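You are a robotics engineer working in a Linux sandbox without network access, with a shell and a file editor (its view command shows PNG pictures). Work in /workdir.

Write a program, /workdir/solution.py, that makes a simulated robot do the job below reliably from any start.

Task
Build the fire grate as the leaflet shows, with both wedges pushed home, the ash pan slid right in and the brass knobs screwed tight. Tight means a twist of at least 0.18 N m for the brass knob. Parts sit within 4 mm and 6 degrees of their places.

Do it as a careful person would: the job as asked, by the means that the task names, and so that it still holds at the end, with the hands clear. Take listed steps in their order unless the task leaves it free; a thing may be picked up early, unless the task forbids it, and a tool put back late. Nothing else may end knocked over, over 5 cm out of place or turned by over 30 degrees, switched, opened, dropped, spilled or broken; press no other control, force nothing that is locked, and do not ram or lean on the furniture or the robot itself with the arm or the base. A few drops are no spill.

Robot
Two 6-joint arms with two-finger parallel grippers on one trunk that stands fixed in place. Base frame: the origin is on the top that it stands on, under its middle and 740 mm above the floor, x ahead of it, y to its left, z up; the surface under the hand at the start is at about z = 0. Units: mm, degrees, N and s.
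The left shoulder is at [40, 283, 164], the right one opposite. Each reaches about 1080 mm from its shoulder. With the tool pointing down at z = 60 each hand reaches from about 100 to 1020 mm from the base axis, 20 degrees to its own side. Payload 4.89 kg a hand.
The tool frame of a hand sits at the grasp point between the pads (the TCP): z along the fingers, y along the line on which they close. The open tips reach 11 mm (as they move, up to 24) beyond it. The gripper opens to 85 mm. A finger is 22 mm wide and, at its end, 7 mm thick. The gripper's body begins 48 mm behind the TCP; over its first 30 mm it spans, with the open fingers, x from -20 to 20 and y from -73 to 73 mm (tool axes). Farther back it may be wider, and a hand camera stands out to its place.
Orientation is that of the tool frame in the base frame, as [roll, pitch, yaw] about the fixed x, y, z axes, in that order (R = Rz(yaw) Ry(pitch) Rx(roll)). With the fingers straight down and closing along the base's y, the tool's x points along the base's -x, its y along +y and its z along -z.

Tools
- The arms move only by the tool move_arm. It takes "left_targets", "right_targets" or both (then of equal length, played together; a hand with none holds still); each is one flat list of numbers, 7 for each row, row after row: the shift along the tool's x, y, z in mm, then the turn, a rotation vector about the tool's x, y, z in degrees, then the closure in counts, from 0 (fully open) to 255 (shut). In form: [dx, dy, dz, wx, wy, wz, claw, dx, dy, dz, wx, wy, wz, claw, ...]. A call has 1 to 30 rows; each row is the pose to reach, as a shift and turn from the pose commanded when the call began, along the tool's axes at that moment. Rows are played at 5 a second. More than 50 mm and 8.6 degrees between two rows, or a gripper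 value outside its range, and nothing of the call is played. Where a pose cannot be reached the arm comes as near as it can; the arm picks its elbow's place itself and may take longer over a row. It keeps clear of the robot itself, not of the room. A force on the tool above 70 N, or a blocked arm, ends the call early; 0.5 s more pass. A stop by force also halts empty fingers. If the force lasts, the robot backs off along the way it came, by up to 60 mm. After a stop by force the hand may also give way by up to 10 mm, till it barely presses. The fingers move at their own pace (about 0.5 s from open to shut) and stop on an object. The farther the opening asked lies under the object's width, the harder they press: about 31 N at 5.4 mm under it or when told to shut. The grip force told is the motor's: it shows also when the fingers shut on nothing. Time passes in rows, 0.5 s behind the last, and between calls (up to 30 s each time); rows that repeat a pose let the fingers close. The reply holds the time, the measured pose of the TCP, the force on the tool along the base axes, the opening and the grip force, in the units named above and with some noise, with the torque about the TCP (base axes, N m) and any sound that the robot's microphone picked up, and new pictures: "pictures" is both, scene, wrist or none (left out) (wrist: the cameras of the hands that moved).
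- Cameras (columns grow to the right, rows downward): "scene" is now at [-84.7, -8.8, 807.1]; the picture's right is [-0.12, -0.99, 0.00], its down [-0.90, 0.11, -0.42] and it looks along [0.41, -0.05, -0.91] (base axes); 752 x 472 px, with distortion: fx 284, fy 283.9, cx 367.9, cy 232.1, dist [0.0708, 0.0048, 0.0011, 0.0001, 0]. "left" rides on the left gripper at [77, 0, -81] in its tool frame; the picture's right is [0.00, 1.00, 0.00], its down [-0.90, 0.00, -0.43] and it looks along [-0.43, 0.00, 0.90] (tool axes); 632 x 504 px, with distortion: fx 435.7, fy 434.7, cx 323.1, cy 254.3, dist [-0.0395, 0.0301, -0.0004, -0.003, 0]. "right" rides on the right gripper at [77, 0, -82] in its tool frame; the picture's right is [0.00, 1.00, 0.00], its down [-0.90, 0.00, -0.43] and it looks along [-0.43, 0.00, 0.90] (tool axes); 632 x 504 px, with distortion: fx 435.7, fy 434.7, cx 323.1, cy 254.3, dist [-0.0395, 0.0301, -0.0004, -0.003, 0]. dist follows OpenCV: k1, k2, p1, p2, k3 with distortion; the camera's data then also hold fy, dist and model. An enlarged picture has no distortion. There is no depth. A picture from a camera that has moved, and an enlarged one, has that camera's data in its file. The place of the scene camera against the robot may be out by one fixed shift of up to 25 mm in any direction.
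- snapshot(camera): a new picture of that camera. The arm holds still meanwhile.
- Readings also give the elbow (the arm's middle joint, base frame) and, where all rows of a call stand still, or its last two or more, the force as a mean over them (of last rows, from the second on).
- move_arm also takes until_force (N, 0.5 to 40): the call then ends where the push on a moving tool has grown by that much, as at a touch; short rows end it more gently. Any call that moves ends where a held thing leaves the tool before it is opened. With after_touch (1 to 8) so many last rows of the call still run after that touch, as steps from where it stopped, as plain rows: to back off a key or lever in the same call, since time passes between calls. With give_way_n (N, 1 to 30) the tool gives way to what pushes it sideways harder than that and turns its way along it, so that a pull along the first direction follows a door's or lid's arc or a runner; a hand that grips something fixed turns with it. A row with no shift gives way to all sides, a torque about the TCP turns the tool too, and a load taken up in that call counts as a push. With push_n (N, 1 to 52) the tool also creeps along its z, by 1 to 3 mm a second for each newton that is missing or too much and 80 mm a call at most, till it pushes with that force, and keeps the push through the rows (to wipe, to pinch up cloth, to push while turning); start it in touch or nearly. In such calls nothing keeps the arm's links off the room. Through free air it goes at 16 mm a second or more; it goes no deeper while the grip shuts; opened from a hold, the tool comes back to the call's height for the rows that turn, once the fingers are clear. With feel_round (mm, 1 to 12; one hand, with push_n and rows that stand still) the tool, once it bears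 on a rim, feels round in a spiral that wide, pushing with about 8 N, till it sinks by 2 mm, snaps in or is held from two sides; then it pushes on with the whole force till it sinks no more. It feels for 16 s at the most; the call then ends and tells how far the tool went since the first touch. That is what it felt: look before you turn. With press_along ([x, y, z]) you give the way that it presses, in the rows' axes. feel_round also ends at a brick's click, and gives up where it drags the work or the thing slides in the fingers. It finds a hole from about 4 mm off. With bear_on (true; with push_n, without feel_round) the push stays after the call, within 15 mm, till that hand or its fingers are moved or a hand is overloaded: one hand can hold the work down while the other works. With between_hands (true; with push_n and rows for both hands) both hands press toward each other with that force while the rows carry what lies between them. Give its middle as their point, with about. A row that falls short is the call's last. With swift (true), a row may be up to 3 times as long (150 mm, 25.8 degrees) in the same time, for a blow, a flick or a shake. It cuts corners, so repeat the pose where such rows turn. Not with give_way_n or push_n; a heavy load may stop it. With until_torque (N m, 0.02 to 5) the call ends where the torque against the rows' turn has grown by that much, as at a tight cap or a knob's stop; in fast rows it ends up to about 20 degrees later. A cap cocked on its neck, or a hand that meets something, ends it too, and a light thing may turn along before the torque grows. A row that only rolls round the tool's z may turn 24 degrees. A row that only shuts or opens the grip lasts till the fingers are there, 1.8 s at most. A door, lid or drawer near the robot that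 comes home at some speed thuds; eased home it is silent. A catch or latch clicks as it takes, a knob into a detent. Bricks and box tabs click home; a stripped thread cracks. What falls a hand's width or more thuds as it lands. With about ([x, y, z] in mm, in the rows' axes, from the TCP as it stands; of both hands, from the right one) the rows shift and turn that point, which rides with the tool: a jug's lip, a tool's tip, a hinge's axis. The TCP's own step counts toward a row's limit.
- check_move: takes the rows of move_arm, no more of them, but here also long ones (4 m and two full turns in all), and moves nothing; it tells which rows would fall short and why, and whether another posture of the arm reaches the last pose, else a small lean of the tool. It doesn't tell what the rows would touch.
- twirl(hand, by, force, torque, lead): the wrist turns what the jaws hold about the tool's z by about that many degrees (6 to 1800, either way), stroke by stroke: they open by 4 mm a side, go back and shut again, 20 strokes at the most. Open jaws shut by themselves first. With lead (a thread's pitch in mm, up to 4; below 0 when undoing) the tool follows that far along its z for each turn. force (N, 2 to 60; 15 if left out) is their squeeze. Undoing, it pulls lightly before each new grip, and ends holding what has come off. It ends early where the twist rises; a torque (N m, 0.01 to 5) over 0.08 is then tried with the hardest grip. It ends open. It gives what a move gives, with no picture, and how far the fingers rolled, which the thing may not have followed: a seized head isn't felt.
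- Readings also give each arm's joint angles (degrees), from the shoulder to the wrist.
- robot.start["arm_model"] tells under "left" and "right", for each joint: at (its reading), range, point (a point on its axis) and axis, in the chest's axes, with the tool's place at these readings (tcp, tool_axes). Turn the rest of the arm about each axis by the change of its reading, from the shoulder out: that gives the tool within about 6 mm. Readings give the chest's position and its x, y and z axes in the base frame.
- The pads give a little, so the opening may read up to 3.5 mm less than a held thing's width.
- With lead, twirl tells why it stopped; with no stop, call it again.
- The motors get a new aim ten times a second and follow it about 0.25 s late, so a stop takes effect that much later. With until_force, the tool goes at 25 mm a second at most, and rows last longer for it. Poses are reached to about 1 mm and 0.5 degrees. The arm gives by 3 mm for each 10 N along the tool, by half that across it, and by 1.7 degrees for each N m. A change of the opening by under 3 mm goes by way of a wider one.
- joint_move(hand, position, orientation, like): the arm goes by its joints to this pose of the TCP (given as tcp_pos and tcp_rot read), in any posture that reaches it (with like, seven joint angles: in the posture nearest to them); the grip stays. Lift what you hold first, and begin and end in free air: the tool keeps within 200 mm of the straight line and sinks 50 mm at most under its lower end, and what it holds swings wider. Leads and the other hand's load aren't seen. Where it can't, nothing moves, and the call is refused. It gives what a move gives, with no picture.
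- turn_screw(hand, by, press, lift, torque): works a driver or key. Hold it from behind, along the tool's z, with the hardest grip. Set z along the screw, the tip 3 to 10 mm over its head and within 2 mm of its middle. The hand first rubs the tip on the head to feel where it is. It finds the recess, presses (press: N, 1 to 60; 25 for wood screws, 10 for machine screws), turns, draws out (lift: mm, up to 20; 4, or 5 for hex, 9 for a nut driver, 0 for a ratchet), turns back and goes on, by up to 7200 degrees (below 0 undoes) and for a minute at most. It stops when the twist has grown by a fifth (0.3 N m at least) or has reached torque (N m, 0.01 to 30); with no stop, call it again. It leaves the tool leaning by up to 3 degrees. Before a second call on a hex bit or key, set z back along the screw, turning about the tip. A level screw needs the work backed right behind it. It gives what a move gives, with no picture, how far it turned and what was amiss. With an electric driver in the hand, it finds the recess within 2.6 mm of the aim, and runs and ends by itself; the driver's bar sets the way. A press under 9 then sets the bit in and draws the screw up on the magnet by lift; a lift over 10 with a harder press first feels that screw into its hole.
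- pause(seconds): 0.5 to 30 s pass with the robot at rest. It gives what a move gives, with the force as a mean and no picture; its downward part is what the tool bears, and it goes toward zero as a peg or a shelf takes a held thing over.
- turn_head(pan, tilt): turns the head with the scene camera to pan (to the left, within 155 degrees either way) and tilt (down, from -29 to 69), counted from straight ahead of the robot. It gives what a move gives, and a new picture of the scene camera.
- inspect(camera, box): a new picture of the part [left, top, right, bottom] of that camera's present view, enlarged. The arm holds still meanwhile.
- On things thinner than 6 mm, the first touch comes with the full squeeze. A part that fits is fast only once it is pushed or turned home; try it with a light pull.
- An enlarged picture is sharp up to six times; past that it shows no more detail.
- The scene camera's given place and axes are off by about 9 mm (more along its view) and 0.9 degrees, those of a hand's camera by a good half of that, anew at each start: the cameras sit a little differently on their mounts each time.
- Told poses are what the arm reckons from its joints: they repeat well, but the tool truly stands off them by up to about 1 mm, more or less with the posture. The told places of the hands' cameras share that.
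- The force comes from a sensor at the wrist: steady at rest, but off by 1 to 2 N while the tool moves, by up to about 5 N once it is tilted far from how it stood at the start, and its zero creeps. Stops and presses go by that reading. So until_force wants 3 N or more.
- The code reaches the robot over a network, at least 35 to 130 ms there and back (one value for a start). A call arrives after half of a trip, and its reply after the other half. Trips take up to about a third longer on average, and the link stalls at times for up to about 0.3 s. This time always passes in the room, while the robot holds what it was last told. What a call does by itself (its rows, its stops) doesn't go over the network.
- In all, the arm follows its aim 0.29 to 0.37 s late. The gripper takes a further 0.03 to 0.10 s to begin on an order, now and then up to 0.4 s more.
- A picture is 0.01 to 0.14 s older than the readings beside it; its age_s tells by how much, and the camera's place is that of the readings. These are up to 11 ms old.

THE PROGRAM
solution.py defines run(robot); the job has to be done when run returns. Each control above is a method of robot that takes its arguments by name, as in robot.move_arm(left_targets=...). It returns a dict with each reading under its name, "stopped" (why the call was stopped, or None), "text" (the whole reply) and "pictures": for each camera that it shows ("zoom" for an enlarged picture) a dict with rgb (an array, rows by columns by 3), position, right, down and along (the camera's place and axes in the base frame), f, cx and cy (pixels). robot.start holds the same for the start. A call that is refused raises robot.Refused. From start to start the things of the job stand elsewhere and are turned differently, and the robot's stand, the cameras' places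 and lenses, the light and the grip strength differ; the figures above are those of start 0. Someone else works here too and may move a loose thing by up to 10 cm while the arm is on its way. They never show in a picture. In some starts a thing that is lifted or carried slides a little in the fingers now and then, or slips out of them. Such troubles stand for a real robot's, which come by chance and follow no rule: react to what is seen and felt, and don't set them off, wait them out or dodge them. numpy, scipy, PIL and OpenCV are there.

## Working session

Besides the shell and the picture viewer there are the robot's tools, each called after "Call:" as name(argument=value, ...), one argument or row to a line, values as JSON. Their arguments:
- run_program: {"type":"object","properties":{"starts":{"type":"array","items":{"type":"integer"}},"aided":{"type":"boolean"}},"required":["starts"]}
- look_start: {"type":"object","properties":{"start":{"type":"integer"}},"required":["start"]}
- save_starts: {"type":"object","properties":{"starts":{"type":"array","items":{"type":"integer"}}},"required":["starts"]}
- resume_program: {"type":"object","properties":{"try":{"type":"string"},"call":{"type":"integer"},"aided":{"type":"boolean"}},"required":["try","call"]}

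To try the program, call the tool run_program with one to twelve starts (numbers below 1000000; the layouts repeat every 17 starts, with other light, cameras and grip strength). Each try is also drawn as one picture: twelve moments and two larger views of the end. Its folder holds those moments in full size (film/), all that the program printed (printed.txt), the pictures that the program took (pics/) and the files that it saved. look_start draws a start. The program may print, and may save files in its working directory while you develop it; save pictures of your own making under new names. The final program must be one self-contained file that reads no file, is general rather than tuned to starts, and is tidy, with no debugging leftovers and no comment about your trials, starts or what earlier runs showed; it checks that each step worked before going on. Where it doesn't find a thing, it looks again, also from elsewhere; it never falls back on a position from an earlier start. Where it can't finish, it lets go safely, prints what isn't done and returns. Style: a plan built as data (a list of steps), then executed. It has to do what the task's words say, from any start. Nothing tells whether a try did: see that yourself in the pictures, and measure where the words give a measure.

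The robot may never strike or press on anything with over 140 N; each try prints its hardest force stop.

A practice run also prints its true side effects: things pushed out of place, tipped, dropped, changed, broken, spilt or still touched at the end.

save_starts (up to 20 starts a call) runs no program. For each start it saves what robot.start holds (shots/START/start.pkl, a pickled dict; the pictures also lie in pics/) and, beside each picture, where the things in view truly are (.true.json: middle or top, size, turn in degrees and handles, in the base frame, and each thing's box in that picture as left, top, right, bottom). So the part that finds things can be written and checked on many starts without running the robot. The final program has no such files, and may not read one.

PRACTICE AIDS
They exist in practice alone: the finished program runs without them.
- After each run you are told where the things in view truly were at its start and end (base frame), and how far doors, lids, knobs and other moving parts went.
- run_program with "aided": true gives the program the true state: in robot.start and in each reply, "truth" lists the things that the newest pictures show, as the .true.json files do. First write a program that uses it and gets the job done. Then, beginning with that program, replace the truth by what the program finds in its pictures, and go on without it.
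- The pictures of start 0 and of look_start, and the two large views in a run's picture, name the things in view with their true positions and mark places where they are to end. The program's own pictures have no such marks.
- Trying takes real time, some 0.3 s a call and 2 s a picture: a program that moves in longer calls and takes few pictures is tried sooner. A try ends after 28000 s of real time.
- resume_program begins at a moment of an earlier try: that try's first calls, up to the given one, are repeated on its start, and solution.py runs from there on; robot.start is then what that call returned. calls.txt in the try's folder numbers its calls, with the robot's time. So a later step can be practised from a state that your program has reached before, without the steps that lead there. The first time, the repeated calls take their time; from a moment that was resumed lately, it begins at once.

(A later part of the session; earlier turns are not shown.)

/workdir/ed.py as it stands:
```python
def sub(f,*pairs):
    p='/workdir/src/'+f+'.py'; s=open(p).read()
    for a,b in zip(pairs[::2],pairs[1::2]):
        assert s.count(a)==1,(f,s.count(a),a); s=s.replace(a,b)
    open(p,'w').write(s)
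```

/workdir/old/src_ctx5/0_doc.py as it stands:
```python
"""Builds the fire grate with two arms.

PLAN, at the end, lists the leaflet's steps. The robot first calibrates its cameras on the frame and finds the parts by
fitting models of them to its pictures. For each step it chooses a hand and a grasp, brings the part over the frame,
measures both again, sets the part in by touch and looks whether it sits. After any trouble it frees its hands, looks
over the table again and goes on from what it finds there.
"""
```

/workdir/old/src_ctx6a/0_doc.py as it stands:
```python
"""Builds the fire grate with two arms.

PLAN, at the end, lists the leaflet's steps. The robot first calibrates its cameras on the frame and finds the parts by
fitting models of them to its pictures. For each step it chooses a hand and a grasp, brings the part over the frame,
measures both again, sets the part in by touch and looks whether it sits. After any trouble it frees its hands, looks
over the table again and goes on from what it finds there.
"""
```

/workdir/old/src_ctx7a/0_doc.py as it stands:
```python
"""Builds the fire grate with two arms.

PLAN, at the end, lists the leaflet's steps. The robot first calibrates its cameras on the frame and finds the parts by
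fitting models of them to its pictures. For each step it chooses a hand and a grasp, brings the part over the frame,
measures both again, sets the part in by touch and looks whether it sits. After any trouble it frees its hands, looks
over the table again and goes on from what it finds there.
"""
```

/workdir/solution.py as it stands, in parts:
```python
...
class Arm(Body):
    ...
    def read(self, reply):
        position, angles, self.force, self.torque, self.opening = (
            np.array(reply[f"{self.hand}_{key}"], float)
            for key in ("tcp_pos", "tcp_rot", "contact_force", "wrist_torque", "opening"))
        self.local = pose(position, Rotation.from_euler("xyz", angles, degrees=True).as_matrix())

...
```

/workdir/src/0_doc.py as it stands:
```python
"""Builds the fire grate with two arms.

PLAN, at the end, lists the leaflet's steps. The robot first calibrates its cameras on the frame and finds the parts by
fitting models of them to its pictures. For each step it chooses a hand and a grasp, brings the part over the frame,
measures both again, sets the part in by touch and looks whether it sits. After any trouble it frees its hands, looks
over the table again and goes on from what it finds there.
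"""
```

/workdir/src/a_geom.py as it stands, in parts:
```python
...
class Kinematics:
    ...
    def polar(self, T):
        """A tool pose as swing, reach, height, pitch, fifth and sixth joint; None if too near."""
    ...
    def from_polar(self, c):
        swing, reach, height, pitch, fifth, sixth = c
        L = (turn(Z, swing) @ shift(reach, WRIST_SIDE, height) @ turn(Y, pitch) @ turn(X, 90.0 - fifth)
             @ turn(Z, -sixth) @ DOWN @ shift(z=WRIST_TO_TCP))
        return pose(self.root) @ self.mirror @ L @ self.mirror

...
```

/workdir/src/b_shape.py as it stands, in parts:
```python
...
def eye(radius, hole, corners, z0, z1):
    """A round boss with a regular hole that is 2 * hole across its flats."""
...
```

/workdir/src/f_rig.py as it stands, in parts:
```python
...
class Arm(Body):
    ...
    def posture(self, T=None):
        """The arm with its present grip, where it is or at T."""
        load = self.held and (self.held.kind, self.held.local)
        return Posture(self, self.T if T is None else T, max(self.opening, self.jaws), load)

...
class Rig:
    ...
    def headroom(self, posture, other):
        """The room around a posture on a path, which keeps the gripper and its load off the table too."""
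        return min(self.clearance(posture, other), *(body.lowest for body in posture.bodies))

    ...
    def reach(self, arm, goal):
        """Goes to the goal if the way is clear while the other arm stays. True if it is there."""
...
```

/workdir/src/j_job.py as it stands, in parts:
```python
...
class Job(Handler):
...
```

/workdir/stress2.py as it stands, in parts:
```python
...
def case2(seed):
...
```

```bash
cd /workdir; cat > t66.py <<'E'
from ed import sub
sub('f_rig',"""            stops = [here + (home - here) * share * (1, 1, rise, 1, 1, 0) for share in (0.6, 0.3, 1) for rise in (1, 0.3)]
            if not any(self.reach(arm, arm.kinematics.from_polar(stop)) for stop in stops):
""","""            homeward = [(home - here) * share * (1, 1, rise, 1, 1, 0) for share in (0.6, 0.3, 1) for rise in (1, 0.3)]
            outward = [(0, out, up, 0, 0, 0) for up in (50, 20, 0) for out in (50, 25)]
            if not any(self.reach(arm, arm.kinematics.from_polar(here + step)) for step in homeward + outward):
""")
E
python t66.py; timeout 500 python3 stress2.py s 107; cat src/d_view.py src/e_find.py
```

```text
bar 107 12 [195. 390.] 57s rows 47 baL10 FAIL there is no clear way for the left arm @lower/fetch/travel


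# ---------------------------------------------------------------------------
# Pictures, and fitting bodies to their edges
# ---------------------------------------------------------------------------

DIRECTIONS = 8
UNSEEN = 255


def sample(image, uv):
    uv = np.asarray(uv, np.float32)
    return cv2.remap(image, uv[..., 0], uv[..., 1], cv2.INTER_LINEAR, borderMode=cv2.BORDER_REPLICATE)


def ramp(value, zero, one):
    return np.clip((value - zero) / (one - zero), 0, 1)


def thinned(count, most):
    return np.linspace(0, count - 1, min(count, most)).astype(int)


class View(Body):
    """An undistorted picture from a camera that sits at `mount` on a tool pose."""

    def __init__(self, picture, tool, mount, balls, grippers):
        super().__init__("view", np.eye(4))
        self.tool, self.mount, self.grippers = tool, mount, grippers
        self.focal = np.array([picture["f"], picture.get("fy", picture["f"])])
        self.centre = np.array([picture["cx"], picture["cy"]])
        self.K = np.array([[self.focal[0], 0, self.centre[0]], [0, self.focal[1], self.centre[1]], [0, 0, 1]])
        self.rgb = np.ascontiguousarray(picture["rgb"])
        self.size = self.rgb.shape[1::-1]
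        self.clear = np.ones(self.rgb.shape[:2], np.uint8)
        if picture.get("dist") is not None:
            maps = cv2.initUndistortRectifyMap(self.K, np.array(picture["dist"]), None, self.K, self.size, cv2.CV_32FC1)
            self.rgb = cv2.remap(self.rgb, *maps, cv2.INTER_CUBIC, borderMode=cv2.BORDER_REPLICATE)
            self.clear = cv2.remap(self.clear, *maps, cv2.INTER_NEAREST)
        cv2.rectangle(self.clear, (0, 0), (self.size[0] - 1, self.size[1] - 1), 0, 5)
        self.paint(self.clear, [ball[:3] + BALL * (ball[3] + 5) for ball in balls], np.eye(4), 0)

    @property
    def T(self):
        return self.tool @ self.mount.local @ self.local

    def pixels(self, local):
        return local[..., :2] / np.maximum(local[..., 2:], 5.0) * self.focal + self.centre

    def project(self, points):
        return self.pixels(carry(inv(self.T), points))

    def cells(self, uv):
        uv = np.clip(uv + 0.5, 0, np.subtract(self.size, 1)).astype(int)
        return uv[..., 1], uv[..., 0]

    def paint(self, mask, solids, T, value):
        L = inv(self.T) @ T
        for solid in solids:
            local = carry(L, solid)
            if local[:, 2].max() > 20:
                cv2.fillConvexPoly(mask, cv2.convexHull(self.pixels(local).round().astype(np.int32)), value)

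    @cached_property
    def image(self):
        """Smoothed, on a scale on which grain is about even."""
        return cv2.GaussianBlur(2 * np.sqrt(self.rgb.astype(np.float32) + 10), (0, 0), 0.8)

    @cached_property
    def grain(self):
        return max(0.12, float(np.median(np.linalg.norm(self.image[::3, 2::3] - self.image[::3, :-2:3], axis=2))))

    def edge_maps(self, wanted=True):
        """For each direction, how far each pixel is from a wanted edge that runs across it."""
        dx, dy = (cv2.Sobel(self.image, cv2.CV_32F, *order) * (10 / self.grain) for order in ((1, 0), (0, 1)))
        channel = np.hypot(dx, dy).argmax(2)[..., None]
        dx, dy = (np.take_along_axis(d, channel, 2)[..., 0] for d in (dx, dy))
        edges = wanted & (cv2.Canny(dx.astype(np.int16), dy.astype(np.int16), 100, 200, L2gradient=True) > 0)
        angle = np.arctan2(dy, dx)
        maps = np.array([cv2.distanceTransform(np.uint8(~(edges & (np.abs(np.sin(angle - a)) < 0.4))), cv2.DIST_L2, 3)
                         for a in np.arange(DIRECTIONS, dtype=np.float32) * math.pi / DIRECTIONS])
        return np.where(self.clear, maps.clip(0, UNSEEN - 1).round(), UNSEEN).astype(np.uint8)

    @cached_property
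    def all_edges(self):
        return self.edge_maps()

    def fitness(self, maps, R, t, points, tangents, tolerance, unseen=0.35):
        """For each of many poses of some edge points, how many of them lie near an edge that runs their way."""
        L = inv(self.T)
        rows = np.float32(self.K @ np.dstack([L[:3, :3] @ R, carry(L, t)]))
        probe = np.float32(np.c_[np.r_[points, points + tangents], np.ones(2 * len(points))])
        u, v, depth = (rows[:, k] @ probe.T for k in range(3))
        depth = np.maximum(depth, 20)
        (u, ahead_u), (v, ahead_v), (depth, _) = (np.split(a, 2, axis=1) for a in (u / depth, v / depth, depth))
        direction = np.rint(np.arctan2(u - ahead_u, ahead_v - v) * (DIRECTIONS / math.pi)).astype(int) % DIRECTIONS
        column, row = ((a + 0.5).clip(0, most - 1).astype(int) for a, most in zip((u, v), self.size))
        distance, width = maps[direction, row, column], 1 + float(tolerance * self.focal[0]) / depth
        return np.where(distance == UNSEEN, unseen, np.exp(-(distance / width) ** 2)).sum(1)

    def nearest_edges(self, uv, normal, reach):
        """For each point, the offset in pixels to the likeliest edge along its normal, and a weight up to 1."""
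        line = uv[:, None] + np.arange(-reach - 2, reach + 3)[None, :, None] * normal[:, None]
        side = normal[:, None, ::-1] * (1.5, -1.5)
        profile = sum(sample(self.image, line + k * side) for k in (-1, 0, 1)) / 3
        strength = np.linalg.norm(profile[:, 2:] - profile[:, :-2], axis=2)
        before, here, after = strength[:, :-2], strength[:, 1:-1], strength[:, 2:]
        offsets = np.arange(-reach, reach + 1)
        merit = np.where((here >= before) & (here > after), here, 0) * np.exp(-(offsets / reach) ** 2)
        best = np.arange(len(uv)), merit.argmax(1)
        a, b, c = before[best], here[best], after[best]
        offset = offsets[best[1]] + np.clip((c - a) / (2 * np.maximum(2 * b - a - c, 1e-6)), -0.5, 0.5)
        return offset, np.where(merit[best] > 0, ramp(b, 2.5 * self.grain, 2.5 * self.grain + 2), 0)


class Sight:
    """The edge points of one body that nothing hides in one view."""

    def __init__(self, view, body, screens=(), most=400):
        self.view, self.body, shape = view, body, body.shape
        viewer = carry(inv(body.T), view.T[:3, 3])
        front1, front2 = (np.sum((viewer - shape.points) * n, 1) > 0 for n in (shape.n1, shape.n2))
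        i = np.flatnonzero((front1 != front2) | (front1 & shape.sharp))
        i = i[np.all(np.abs(view.project(carry(body.T, shape.points[i])) / view.size - 0.5) < 0.6, 1)]
        i = i[thinned(len(i), 2 * most)]
        i = i[~shape.hides(shape.points[i] + 0.1 * (shape.n1[i] + shape.n2[i]), viewer, 0.0)]
        for other in [*screens, *view.grippers]:
            if other is not body and len(i):
                L = inv(other.T) @ body.T
                swell = 1.5 if other.kind == "gripper" else 0.3
                i = i[~other.shape.hides(carry(L, shape.points[i]), carry(L, viewer), swell)]
        self.points, self.tangents = shape.points[i], shape.tangents[i]
        beside = self.points + 0.1 * (shape.n1[i] + shape.n2[i])
        self.outline = (front1 != front2)[i] & ~shape.hides(beside, 2 * beside - viewer, 0.0)

    @property
    def L(self):
        return inv(self.view.T) @ self.body.T

    def project(self):
        """Pixels, their normals, pixels per mm, and which points can be used."""
        L = self.L
        local = carry(L, self.points)
        uv = self.view.pixels(local)
        along = self.view.pixels(local + self.tangents @ L[:3, :3].T) - uv
        length = np.linalg.norm(along, axis=1) + 1e-9
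        scale = self.view.focal[0] / np.maximum(local[:, 2], 20)
        usable = (self.view.clear[self.view.cells(uv)] > 0) & (local[:, 2] > 20) & (length > 0.3 * scale)
        return uv, along[:, ::-1] * (1, -1) / length[:, None], np.median(scale), usable

    def matches(self):
        """How many outline points lie on an edge of the picture, and how many could."""
        uv, normal, scale, usable = self.project()
        usable &= self.outline
        offset, weight = self.view.nearest_edges(uv, normal, round(1.5 + scale))
        return np.sum(usable & (weight > 0.15) & (np.abs(offset) < 0.8 + 0.7 * scale)), usable.sum()


def sights_of(views, bodies, screens=()):
    sights = [Sight(view, body, screens) for view in views for body in bodies]
    return [s for s in sights if s.outline.sum() >= 5]


def support(sights):
    """The share of the outline that the pictures bear out."""
    hits, total = np.sum([(0, 4)] + [s.matches() for s in sights], 0)
    return float(hits / total)


class Slack:
    """Lets a body's pose vary along and about the given axes (a pose in the body's own axes)."""

    def __init__(self, body, amounts, axes=np.eye(4)):
        self.body, self.amounts = body, np.asarray(amounts, float)
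        self.before, self.after = body.local @ axes, inv(axes)

    def apply(self, x):
        self.body.local = self.before @ twist(x * self.amounts) @ self.after


def sliding(body, mm, degrees):
    """Slack for a body that stands on something level."""
    return Slack(body, (mm, mm, 0, 0, 0, degrees), inv(body.T) @ pose(body.middle))


def floating(body, mm, degrees):
    """Slack in every direction."""
    return Slack(body, np.repeat([mm, degrees], 3), pose(body.shape.middle))


def adjust(sights, slacks, reaches=(2.5, 1.5, 1.0, 0.8)):
    """Least-squares fit to the edges that lie within each reach (mm); slack amounts are standard deviations."""
    x = np.zeros((len(slacks), 6))
    free = [(i, k) for i, slack in enumerate(slacks) for k in np.flatnonzero(slack.amounts)]
    where = tuple(np.transpose(free))
    for reach in reaches:
        nudged = []
        for i, k in free:
            slacks[i].apply(x[i] + 0.01 * np.eye(6)[k])
            nudged.append([s.L for s in sights])
            slacks[i].apply(x[i])
        H, g = np.eye(len(free)), -x[where]
        for s, poses in zip(sights, zip(*nudged)):
            uv, normal, scale, usable = s.project()
            offset, weight = s.view.nearest_edges(uv, normal, max(2, round(reach * scale)))
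            weight *= usable * np.where(s.outline, 1, 0.4) / (1 + (offset / (0.4 * reach * scale + 0.3)) ** 2) ** 2
            weight /= 1 + (0.4 * scale) ** 2
            J, L = np.zeros((len(free), len(uv))), s.L
            for row, other in zip(J, poses):
                if not np.array_equal(other, L):
                    row[:] = 100 * np.sum((s.view.pixels(carry(other, s.points)) - uv) * normal, 1)
            H += (J * weight) @ J.T
            g += J @ (weight * offset)
        x[where] += np.linalg.solve(H, g)
        for slack, value in zip(slacks, x):
            slack.apply(value)


def scan(sights, slack, tolerance, count=600):
    """Random coarse-to-fine search within a slack, for when a body is too far off for `adjust`."""
    rng, axes, probes = np.random.default_rng(0), slack.body.T @ inv(slack.after), []
    for s in sights:
        i, L = np.flatnonzero(s.outline), inv(axes) @ s.body.T
        i = i[thinned(len(i), 90)]
        probes.append((s.view, carry(L, s.points[i]), s.tangents[i] @ L[:3, :3].T))

    def merit(x):
        v = x * slack.amounts
        R, t = axes[:3, :3] @ Rotation.from_rotvec(v[:, 3:], degrees=True).as_matrix(), carry(axes, v[:, :3])
        total = sum(view.fitness(view.all_edges, R, t, *probe, tolerance) for view, *probe in probes)
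        return (total + 1) * (1 - 0.01 * np.sum(x * x, 1))

    x = rng.uniform(-1, 1, (count, 6)) * (slack.amounts > 0)
    x[0] = 0
    travel = slack.amounts * np.repeat([1, math.radians(slack.body.shape.radius)], 3)
    while True:
        scores = np.concatenate([merit(chunk) for chunk in np.array_split(x, len(x) // 2000 + 1)])
        best = x[np.argsort(-scores)[:15]]
        if tolerance < 0.8:
            return slack.apply(best[0])
        spread = np.minimum(0.5, 0.7 * tolerance / (travel + 1e-9)) * (travel > 0)
        x = np.r_[best, (np.repeat(best, 20, 0) + rng.normal(size=(300, 6)) * spread).clip(-1, 1)]
        tolerance *= 0.6


def settle(sights, slack):
    """Fits within a slack while each view may be off a little. Returns the support."""
    views = dict.fromkeys(s.view for s in sights)
    shifts = [Slack(view, np.r_[1, 1, 0, 0, 0, 0] * math.dist(view.T[:3, 3], slack.body.middle) / 350) for view in views]
    adjust(sights, [slack, *shifts], (3.5, 2.5, 1.5, 1.0))
    share = support(sights)
    for each in shifts:
        each.apply(np.zeros(6))
    return share


def calibrate(views, frame):
    """Finds where the cameras sit on their mounts, and the frame, from views of it. Returns the poorest support."""
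    marks, seen = box(-SIDE, SIDE, FRONT, SLOT, 0, 80), []
    for view in views:
        double = Body("frame", frame.T)
        scan(sights_of([view], [double]), Slack(double, (60, 60, 25, 0, 0, 5)), 7, 12000)
        adjust(sights_of([view], [double]), [Slack(double, (5, 5, 10, 1, 1, 2))], (5, 4, 3, 2, 1.5))
        seen.append(carry(inv(view.T) @ double.T, marks))
    slacks = [sliding(frame, 40, 5)] + [Slack(m, (12, 12, 12, 1, 1, 1)) for m in dict.fromkeys(v.mount for v in views)]

    def misfit(x):
        for slack, value in zip(slacks, x.reshape(-1, 6)):
            slack.apply(value)
        return np.r_[x, np.ravel([carry(v.T, p) - carry(frame.T, marks) for v, p in zip(views, seen)])]

    misfit(least_squares(misfit, np.zeros(6 * len(slacks)), loss="soft_l1").x)
    slacks = [Slack(s.body, s.amounts / 2) for s in slacks] + [Slack(v, (0.3, 0.3, 0.3, 0, 0, 0.03)) for v in views]
    adjust(sights_of(views, [frame]), slacks, (3, 2, 1.5, 1, 0.8))
    return min(support(sights_of([view], [frame])) for view in views)


def fine_tune(views, bodies, screens):
    """Refines the cameras' mounts together with the places of things that stand all over the table."""
    for _ in range(2):
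        slacks = [sliding(body, 4, 2) for body in bodies if body.on is None]
        slacks += [Slack(mount, (4, 4, 4, 0.6, 0.6, 0.6)) for mount in dict.fromkeys(view.mount for view in views)]
        slacks += [Slack(view, (0.2, 0.2, 0.2, 0, 0, 0.02)) for view in views]
        adjust(sights_of(views, bodies, screens), slacks, (5, 4, 3, 2, 1.5, 1))


# ---------------------------------------------------------------------------
# Finding things on the table
# ---------------------------------------------------------------------------

BORNE_OUT, CERTAIN = 0.6, 0.78
CELL = 2.0
CHART_SIZE = (396, 596)
CARGO = {"fireback holder": [("fireback", shift(z=8))], "post holder": [("post", shift(x, 0, 4)) for x in (-29, 29)]}
SCREENS = ("mast", "leaflet")
REVERSIBLE = ("keeper", "plain rail", "twisted rail")
SIDES_UP = [turn(X, 0), turn(X, 90), turn(X, -90), turn(Y, -90), turn(Y, 90), turn(X, 180)]


def with_cargo(body):
    return [body] + [Body(kind, local, body) for kind, local in CARGO.get(body.kind, ())]


def spread_out(points, count):
    chosen, distance = [], np.full(len(points), np.inf)
    while len(chosen) < min(count, len(points)):
        chosen.append(points[distance.argmax()])
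        distance = np.minimum(distance, np.linalg.norm(points - chosen[-1], axis=1))
    return np.array(chosen)


@lru_cache(maxsize=None)
def stencil(kind):
    """For a thing that stands upright: its pose, points on its top, and points on the table around it."""
    group = with_cargo(Body(kind, np.eye(4)))
    corners = np.vstack([carry(b.T, b.shape.corners) for b in group])
    step = 1.0 + 0.012 * group[0].shape.radius
    axes = [np.arange(low, high, step) for low, high in zip(corners.min(0) - (9, 9, 0), corners.max(0) + 9)]
    grid = np.stack(np.meshgrid(*axes[:2], [0.0], indexing="ij"), -1)[:, :, 0]
    for z in np.arange(corners[:, 2].max() - 0.5, 0, -1.5):
        for body in group:
            bare = np.nonzero(grid[..., 2] == 0)
            grid[(*bare, 2)] = z * (body.shape.distance(carry(inv(body.T), grid[bare] + z * Z)) < step / 4)
    covered = grid[..., 2] > 0
    inward, outward = (step * cv2.distanceTransform(np.uint8(m), cv2.DIST_L2, 3) for m in (covered, ~covered))
    top = spread_out(grid[np.abs(inward - 5) < 3.1], 50)
    grid[..., 2] = cv2.dilate(grid[..., 2], np.ones((2 * round(8 / step) + 1,) * 2))
    around = spread_out(grid[np.abs(outward - 6.5) < 1.7], 50)
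    centre = np.r_[top[np.linalg.norm(top - top.mean(0), axis=1).argmin(), :2], 0]
    return pose(-centre), top - centre, around - centre


def overlap(body, others):
    points = carry(body.T, body.shape.points[::3])
    return any(np.mean(other.shape.distance(carry(inv(other.T), points)) < 1.0) > 0.12 for other in others)


def drift(body, T):
    """How far any corner of a body is from where it would be in another pose."""
    return np.abs(carry(body.T - T, body.shape.corners)).max()


def well_seen(sights):
    return sum(s.matches()[1] >= 12 for s in sights) >= 2


def refit(views, group, screens, mm, degrees):
    """Fits the first body of a group, which carries the others, where it stands. Returns the support."""
    scan(sights_of(views, group, screens), sliding(group[0], mm, degrees), 2.5)
    return settle(sights_of(views, group, screens), sliding(group[0], 3, 5))


class Chart:
    """Where, by several views, something other than the bare table or a known body is seen."""

    def __init__(self, views, table, known):
        self.views, self.known, self.maps = views, list(known), []
        self.T = table.T @ shift(*-np.multiply(CHART_SIZE, CELL / 2))
        for view in views:
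            free = self.uncovered(view, self.known)
            if free.sum() > 500:
                light = np.log(self.from_above(view, view.image ** 2 / 4 - 8) + 1e-3)
                hue, level = light[..., ::2] - light[..., 1:2], light[..., 1]
                odd_hue = np.linalg.norm(hue - np.median(hue[free], 0), axis=2)
                table_level = np.minimum(np.where(free, level, 0), np.percentile(level[free], 90))
                table_level = cv2.morphologyEx(np.float32(table_level), cv2.MORPH_CLOSE, np.ones((21, 21)))
                thing = np.maximum(ramp(odd_hue, 0.05, 0.12), ramp(table_level - level, 0.25, 0.6))
                self.maps.append((view, np.float32(np.dstack([thing * free, free]))))

    def from_above(self, view, image):
        L = (inv(view.T) @ self.T)[:3, [0, 1, 3]] * (CELL, CELL, 1)
        return cv2.warpPerspective(image, view.K @ L, CHART_SIZE, flags=cv2.INTER_LINEAR | cv2.WARP_INVERSE_MAP)

    def uncovered(self, view, bodies):
        mask = view.clear.copy()
        for body in [*bodies, *view.grippers]:
            view.paint(mask, body.shape.solids, body.T, 0)
        return self.from_above(view, cv2.erode(mask, np.ones((5, 5)))) > 0

    def layer(self, z):
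        """For each cell at a height, the share of views that see something along it."""
        total = np.zeros((*CHART_SIZE[::-1], 2), np.float32)
        for view, chart in self.maps:
            x, y, height = carry(inv(self.T), view.T[:3, 3])
            k = max(0.05, 1 - z / height)
            total += cv2.warpAffine(chart, np.array([[k, 0, (1 - k) * x / CELL], [0, k, (1 - k) * y / CELL]]), CHART_SIZE)
        return np.pad((total[..., 0] + 0.04) / (total[..., 1] + 0.1), 120, constant_values=0.4)

    def guesses(self, kind, count):
        """The poses at which a thing's stencil suits the chart best, with their scores."""
        layer = lru_cache(maxsize=None)(self.layer)
        rest, top, around = stencil(kind)
        width, points, found = layer(0).shape[1], np.r_[top, around], []
        weights = np.r_[np.full(len(top), 1 / len(top)), np.full(len(around), -0.7 / len(around))]
        heights = 5 * np.rint(points[:, 2] / 5)
        anchors = np.flatnonzero(layer(heights[np.abs(top[:, :2]).sum(1).argmin()]) > 0.45)
        best, best_yaw = np.zeros(len(anchors)), np.zeros(len(anchors))
        for yaw in np.arange(0, 360, 450 / SHAPES[kind].radius):
            offsets = np.rint(carry(turn(Z, yaw), points)[:, :2] / CELL).astype(int) @ (1, width)
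            score = sum(w * layer(z).take(anchors + o) for w, z, o in zip(weights, heights, offsets))
            best_yaw[score > best] = yaw
            best = np.maximum(best, score)
        places = CELL * (np.c_[anchors % width, anchors // width] - 120)
        while len(found) < count and best.max(initial=0) > 0.35:
            i = best.argmax()
            found.append((float(best[i]), self.T @ flat(*places[i], best_yaw[i]) @ rest))
            best[np.linalg.norm(places - places[i], axis=1) < 20] = 0
        return found

    def find(self, kind, wanted):
        """Up to `wanted` things of a kind that are not yet known, each followed by what it carries."""
        trials, sure = [], {}
        for score, T in self.guesses(kind, 6 * wanted + 6):
            group = with_cargo(Body(kind, T))
            better = [body for body in sure if sure[body] > score + 0.12]
            if len(better) < wanted and len(trials) < 3 * wanted + 6 and not overlap(group[0], self.known + better):
                share = refit(self.views, group, self.known + group, 8, 12)
                trials.append((share + score / 2, share, group))
                if share > CERTAIN and not overlap(group[0], sure):
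                    sure[group[0]] = score
        found = []
        for merit, share, group in sorted(trials, key=lambda trial: -trial[0]):
            if share > BORNE_OUT and len(found) < wanted and not overlap(group[0], self.known):
                found.append(group)
                self.known += group
        print('   find', kind, [(round(s, 2), round(2 * (m - s), 2)) for m, s, g in trials if g in found], 'not', max([(round(s, 2), round(2 * (m - s), 2)) for m, s, g in trials if not overlap(g[0], self.known)], default=0))  #DBG
        for view, chart in self.maps:
            chart *= self.uncovered(view, sum(found, []))[..., None]
        return sum(found, [])


def near_brass(view):
    warmth = np.log(view.image[..., 0] / view.image[..., 2])
    return cv2.dilate(np.uint8(warmth > np.median(warmth) + 0.15), np.ones((7, 7)))


def at_rest(part):
    """Tidies the measured pose of a part: the right way up if both ways are alike, and level if it nearly is."""
    T = part.T
    if T[2, 2] < 0 and part.kind in REVERSIBLE:
        T = T @ shift(z=2 * part.shape.middle[2]) @ turn(X, 180)
    if T[2, 2] > math.cos(2.5 / part.shape.radius) and abs(T[2, 3]) < 3:
        T = flat(*part.middle[:2], heading(T[:3, 0])) @ shift(*-part.shape.middle[:2])
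    part.put(T)
    part.put(shift(z=max(0, -part.lowest)) @ T)
    return part


class Clues:
    """The edges in some views that no known body explains, and the points in space at which they meet."""

    def __init__(self, views, table, known, brass=False):
        self.views, self.known, self.brass = views, list(known), brass
        self.maps = [self.unexplained(view, table) for view in views]
        grid = carry(table.T, np.mgrid[-396:400:8, -596:600:8, 6:170:10].reshape(3, -1).T)
        near, seen = np.zeros((2, len(grid)))
        for view, maps in zip(views, self.maps):
            local = carry(inv(view.T), grid)
            distance = maps.min(0)[view.cells(view.pixels(local))]
            seen += distance < UNSEEN
            near += (distance < UNSEEN) & (distance * local[:, 2] < 6 * view.focal[0])
        share = near / (seen + 1)
        self.points, self.weights = grid[share > 0.55], share[share > 0.55] ** 8

    def unexplained(self, view, table):
        """Edge maps of what is not known, in which what lies behind known bodies counts as unseen."""
        mask, covered = np.zeros((2, *view.clear.shape), np.uint8)
        view.paint(mask, [box(x, x + 99, y, y + 99, 0, 0) for x in range(-396, 396, 99) for y in range(-594, 594, 99)],
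                   table.T, 1)
        for body in [*view.grippers, *(body for body in self.known if body.kind in SCREENS)]:
            view.paint(mask, body.shape.solids, body.T, 0)
        mask = cv2.erode(mask & view.clear, np.ones((9, 9)))
        for body in self.known:
            view.paint(covered, body.shape.solids, body.T, 1)
            sight = Sight(view, body, self.known, most=3000)
            ends = [view.pixels(carry(sight.L, sight.points + mm * sight.tangents)) for mm in (-2, 2)]
            if len(sight.points):
                cv2.polylines(mask, np.stack(ends, 1).round().astype(np.int32), False, 0, 5)
        maps = view.edge_maps((mask & near_brass(view) if self.brass else mask) > 0)
        return np.where((covered >= mask) & (maps > 3), UNSEEN, maps)

    def spots(self, count):
        """The places at which most is unexplained."""
        weights, found = self.weights.copy(), []
        centres = self.points[np.argsort(-weights)[:3000:6]]
        around = cdist(centres, self.points)
        while len(found) < count and weights.any():
            best = ((around < 40) @ weights).argmax()
            found.append(centres[best])
            weights[around[best] < 160] = 0
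        return found

    def guess(self, shape, side_up, rng, count=12000):
        """The pose with about that side up in which a shape explains the clues best."""
        probe = cdist(spread_out(shape.points, 40), shape.points).argmin(1)
        points, tangents = shape.points[probe] - shape.middle, shape.tangents[probe]

        def score(R, t, tolerance):
            t[:, 2] = np.maximum(t[:, 2], -(R[:, 2] @ points.T).min(1))
            return sum(view.fitness(maps, R, t, points, tangents, tolerance, unseen=0.22)
                       for view, maps in zip(self.views, self.maps))

        tilts = rng.normal(size=(count, 2)) * rng.choice([2, 12, 25], (count, 1))
        R = Rotation.from_euler("xyz", np.c_[tilts, rng.uniform(0, 360, count)], degrees=True).as_matrix() @ side_up[:3, :3]
        t = rng.choice(self.points, count, p=self.weights / self.weights.sum())
        t -= np.einsum("nij,nj->ni", R, rng.choice(points, count))
        t[::2, 2] = 0
        scores = np.concatenate([score(R[i:i + 1000], t[i:i + 1000], 8) for i in range(0, count, 1000)])
        for keep, tolerance in ((80, 7), (60, 6), (40, 5), (30, 4), (20, 3), (10, 2.5), (5, 2), (3, 2)):
            best = np.repeat(np.argsort(-scores)[:keep], 1200 // keep)
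            steps = rng.normal(size=(keep, 1200 // keep, 6)) * tolerance * rng.uniform(0.2, 0.9, (keep, 1200 // keep, 1))
            steps[:, 0] = 0
            steps = steps.reshape(-1, 6) / np.r_[1, 1, 1, np.sqrt(shape.half @ shape.half - shape.half ** 2)]
            R, t = R[best] @ Rotation.from_rotvec(steps[:, 3:]).as_matrix(), t[best] + steps[:, :3]
            scores = score(R, t, tolerance).reshape(keep, -1)
            scores = np.where(scores == scores.max(1, keepdims=True), scores, 0).ravel()
        return pose(t[scores.argmax()], R[scores.argmax()]) @ pose(-shape.middle)

    def freshness(self, sights):
        """The share of a body's outline that lies on unexplained edges."""
        hits = sum(s.view.fitness(self.maps[self.views.index(s.view)], s.body.T[None, :3, :3], s.body.T[None, :3, 3],
                                  s.points[s.outline], s.tangents[s.outline], 2, unseen=0)[0] for s in sights)
        return hits / (sum(s.matches()[1] for s in sights) + 4)

    def merit(self, body, likely=False):
        """Fits a body, and tells how well the views bear it out; 0 if they don't, or if nothing carries it."""
        before, slack = body.T, sliding if likely else floating
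        scan(sights_of(self.views, [body], self.known), slack(body, 3, 250 / body.shape.radius), 2)
        for _ in range(3):
            sights = sights_of(self.views, [body], self.known)
            share = settle(sights, slack(body, 3, 10)) + 0.2 * self.brass
        fresh, seen = self.freshness(sights) + 0.1 * self.brass, sum(s.matches()[1] for s in sights)
        if likely and drift(body, before) < 8:
            share, fresh = share + 0.08, fresh + 0.2
        merit = (2 * share + fresh) * (seen / (seen + 1.5 * body.shape.radius / body.shape.spacing)) ** 2
        rest = min(body.lowest, *(max(separation(body, other, 9), -9 * (other.kind not in CARGO)) for other in self.known))
        return merit * (well_seen(sights) and share > 0.74 and fresh > 0.38 and merit > 1.86 and abs(rest) < 4.5)

    def find(self, kind, likely):
        """A part of a kind, in one of the likely poses or in any other; or None."""
        rng = np.random.default_rng(0)
        merits = {body: self.merit(body, level) for level in (True, False) for body in (Body(kind, T) for T in likely)}
        for _ in range(3):
            guesses = [Body(kind, self.guess(SHAPES[kind], side_up, rng)) for side_up in SIDES_UP if self.weights.any()]
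            for body in guesses:
                merits[body] = self.merit(body)
                self.weights[np.linalg.norm(self.points - body.middle, axis=1) < 35] = 0
            best = max(merits, key=merits.get)
            if merits[best]:
                print('   found', kind, round(merits[best], 2), best.middle, best.T[2, :3])  #DBG
                return at_rest(best)
        print('   not found', kind)  #DBG
        return None
```

```bash
cd /workdir; cat > t67.py <<'E'
from stress2 import *
job,i,name=case2(107)
def travel(arm,goal,later=()):
    try: Job.travel(job,arm,goal,later)
    except Trouble:
        a=arm.kinematics.polar(arm.aim); o=arm.other.posture().whole
        print(a,job.headroom(arm.posture(),o), arm.held.lowest)
        for k,d in enumerate((5,15,15,5,5,5)):
            for s in (-1,1):
                print(k,s,[(round(job.headroom(p,o)),why(job,p,o)) for m in (1,2,4,8) for p in [arm.posture(arm.kinematics.from_polar(a+np.eye(6)[k]*d*s*m))]])
        sys.exit()
job.travel=travel; go(name,job,i,i+1)
E
python t67.py
```

```text
[ -54.6  247.5  140.8   17.1   95.6 -164.7] 3.4797520453295334 32.322152082008344
0 -1 [(-2, 'wall:-2'), (-21, 'wall:-21'), (-52, 'wall:-52'), (-98, 'wall:-98')]
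0 1 [(3, 'keeper16:6'), (2, 'keeper16:2'), (-4, 'keeper16:-4'), (-3, 'keeper15:-3')]
1 -1 [(0, 'keeper16:12'), (-2, 'keeper16:13'), (-4, 'own:-4'), (-60, 'own:-60')]
1 1 [(6, 'wall:6'), (-7, 'wall:-7'), (-31, 'wall:-31'), (-80, 'wall:-80')]
2 -1 [(10, 'keeper16:10'), (2, 'keeper16:12'), (-28, 'joint2:16'), (-88, 'joint2:-4')]
2 1 [(-11, 'wrist:13'), (-24, 'wrist:-0'), (-49, 'wrist:-25'), (-58, 'wrist:-34')]
3 -1 [(6, 'keeper16:6'), (-1, 'wall:-1'), (-19, 'wall:-19'), (-54, 'wall:-54')]
3 1 [(-19, 'wrist:5'), (-41, 'wrist:-17'), (-61, 'wrist:-37'), (-92, 'own:-75')]
4 -1 [(0, 'keeper16:-1'), (1, 'keeper15:5'), (16, 'keeper16:25'), (29, 'keeper16:29')]
4 1 [(4, 'wall:11'), (3, 'wall:4'), (-26, 'wrist:-26'), (-37, 'wall:-37')]
5 -1 [(4, 'keeper16:14'), (-9, 'joint5:-9'), (-30, 'reach'), (-17, 'wrist:-17')]
5 1 [(4, 'keeper16:5'), (-2, 'keeper16:-2'), (-4, 'keeper16:-4'), (1, 'keeper16:1')]
```

```bash
cd /workdir; cat fin.sh; ./fin.sh; wc solution.py; awk 'length>120{print FILENAME":"FNR": "length": "$0}' solution.py; python3 -m pyflakes solution.py 2>&1 | head; python3 - <<'E'
import ast,re,collections
s=open('/workdir/solution.py').read(); t=ast.parse(s)
words=collections.Counter(re.findall(r'[A-Za-z_]\w*',s))
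defs=set()
for n in ast.walk(t):
    if isinstance(n,(ast.FunctionDef,ast.ClassDef)): defs.add(n.name)
    if isinstance(n,ast.Name) and isinstance(n.ctx,ast.Store): defs.add(n.id)
    if isinstance(n,ast.Attribute) and isinstance(n.ctx,ast.Store): defs.add(n.attr)
    if isinstance(n,ast.alias): defs.add(n.asname or n.name)
    if isinstance(n,ast.arg): defs.add(n.arg)
used={n.id for n in ast.walk(t) if isinstance(n,ast.Name) and isinstance(n.ctx,ast.Load)}|{n.attr for n in ast.walk(t) if isinstance(n,ast.Attribute) and isinstance(n.ctx,ast.Load)}
print('unused',sorted(defs-used))
for f in ast.walk(t):
    if isinstance(f,ast.FunctionDef):
        st={n.id for n in ast.walk(f) if isinstance(n,ast.Name) and isinstance(n.ctx,ast.Store)}|{a.arg for a in f.args.args}
        ld={n.id for n in ast.walk(f) if isinstance(n,ast.Name) and isinstance(n.ctx,ast.Load)}
        if st-ld-{'_'}: print(f.name,st-ld-{'_'})
E
grep -n "print(" solution.py
```

```text
#!/bin/bash
# builds the clean solution
cd /workdir; (cat src/0_doc.py; cat src/[a-w]_*.py | grep -v '#DBG') > solution.py; python3 -c "exec(open('solution.py').read())"; wc solution.py
  2222  13808 113239 solution.py
  2222  13808 113239 solution.py
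solution.py:636: 121:     shifts = [Slack(view, np.r_[1, 1, 0, 0, 0, 0] * math.dist(view.T[:3, 3], slack.body.middle) / 350) for view in views]
solution.py:773: 122:             total += cv2.warpAffine(chart, np.array([[k, 0, (1 - k) * x / CELL], [0, k, (1 - k) * y / CELL]]), CHART_SIZE)
solution.py:890: 124:         R = Rotation.from_euler("xyz", np.c_[tilts, rng.uniform(0, 360, count)], degrees=True).as_matrix() @ side_up[:3, :3]
solution.py:897: 121:             steps = rng.normal(size=(keep, 1200 // keep, 6)) * tolerance * rng.uniform(0.2, 0.9, (keep, 1200 // keep, 1))
solution.py:922: 123:         rest = min(body.lowest, *(max(separation(body, other, 9), -9 * (other.kind not in CARGO)) for other in self.known))
solution.py:982: 123:         return [np.pad(carry(b.T, b.shape.cloud[thinned(len(b.shape.cloud), 200)]), ((0, 0), (0, 1))) for b in self.bodies]
solution.py:1366: 123:         if support(sights_of(views, [double], others)) > max(0.4, support(sights_of(views, [self.leaflet], others)) + 0.1):
solution.py:1442: 126:     "knob": [Pinch(flat(0, 0, yaw, 20.4), 28, depth, cost) for yaw in range(0, 180, 30) for depth, cost in ((12, 0), (7, 2))],
solution.py:1446: 121:     "bar": pinches(14.6, 5, along((33, 45), 7.3, 0.05), EDGEWISE) + pinches(9.6, 5, along((0, 14), 9.8, 0, 2), EDGEWISE),
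solution.py:1458: 137: ROLLS = {"bar": (0, -10, 10, -20, 20), **dict.fromkeys(("keeper", "wedge", "post", "plain rail", "twisted rail"), (0, -15, 15, -28, 28))}
solution.py:1909: 123:             any(self.reach(watcher, stand.gripper.T) for stand in self.stands_clear_of(watcher, [watcher.other.posture()]))
solution.py:1934: 123:             adjust(sights, [Slack(part, (2, 2, 2 * rises, 0, 0, 1)) if seated else floating(part, 2, 1)], (4, 2.5, 1.5, 1))
solution.py:1943: 121:         posts = sorted((post for post in self.parts("post") if post.on is self.frame), key=lambda post: post.local[0, 3])
solution.py:2115: 121:             tools = [handle @ shift(y=-7) @ tool @ shift(z=-RETREAT), *(handle @ shift(y=y) @ tool for y in (-7, short))]
python3.13: No module named pyflakes
unused ['_', 'run', 'torque']
find {'merit', 'chart'}
pan_way {'self'}
attempt {'self'}
2174:            print("Trouble:", fault)
2222:    print("Not done: " + ", ".join(undone) if undone else "The grate is built.")
```

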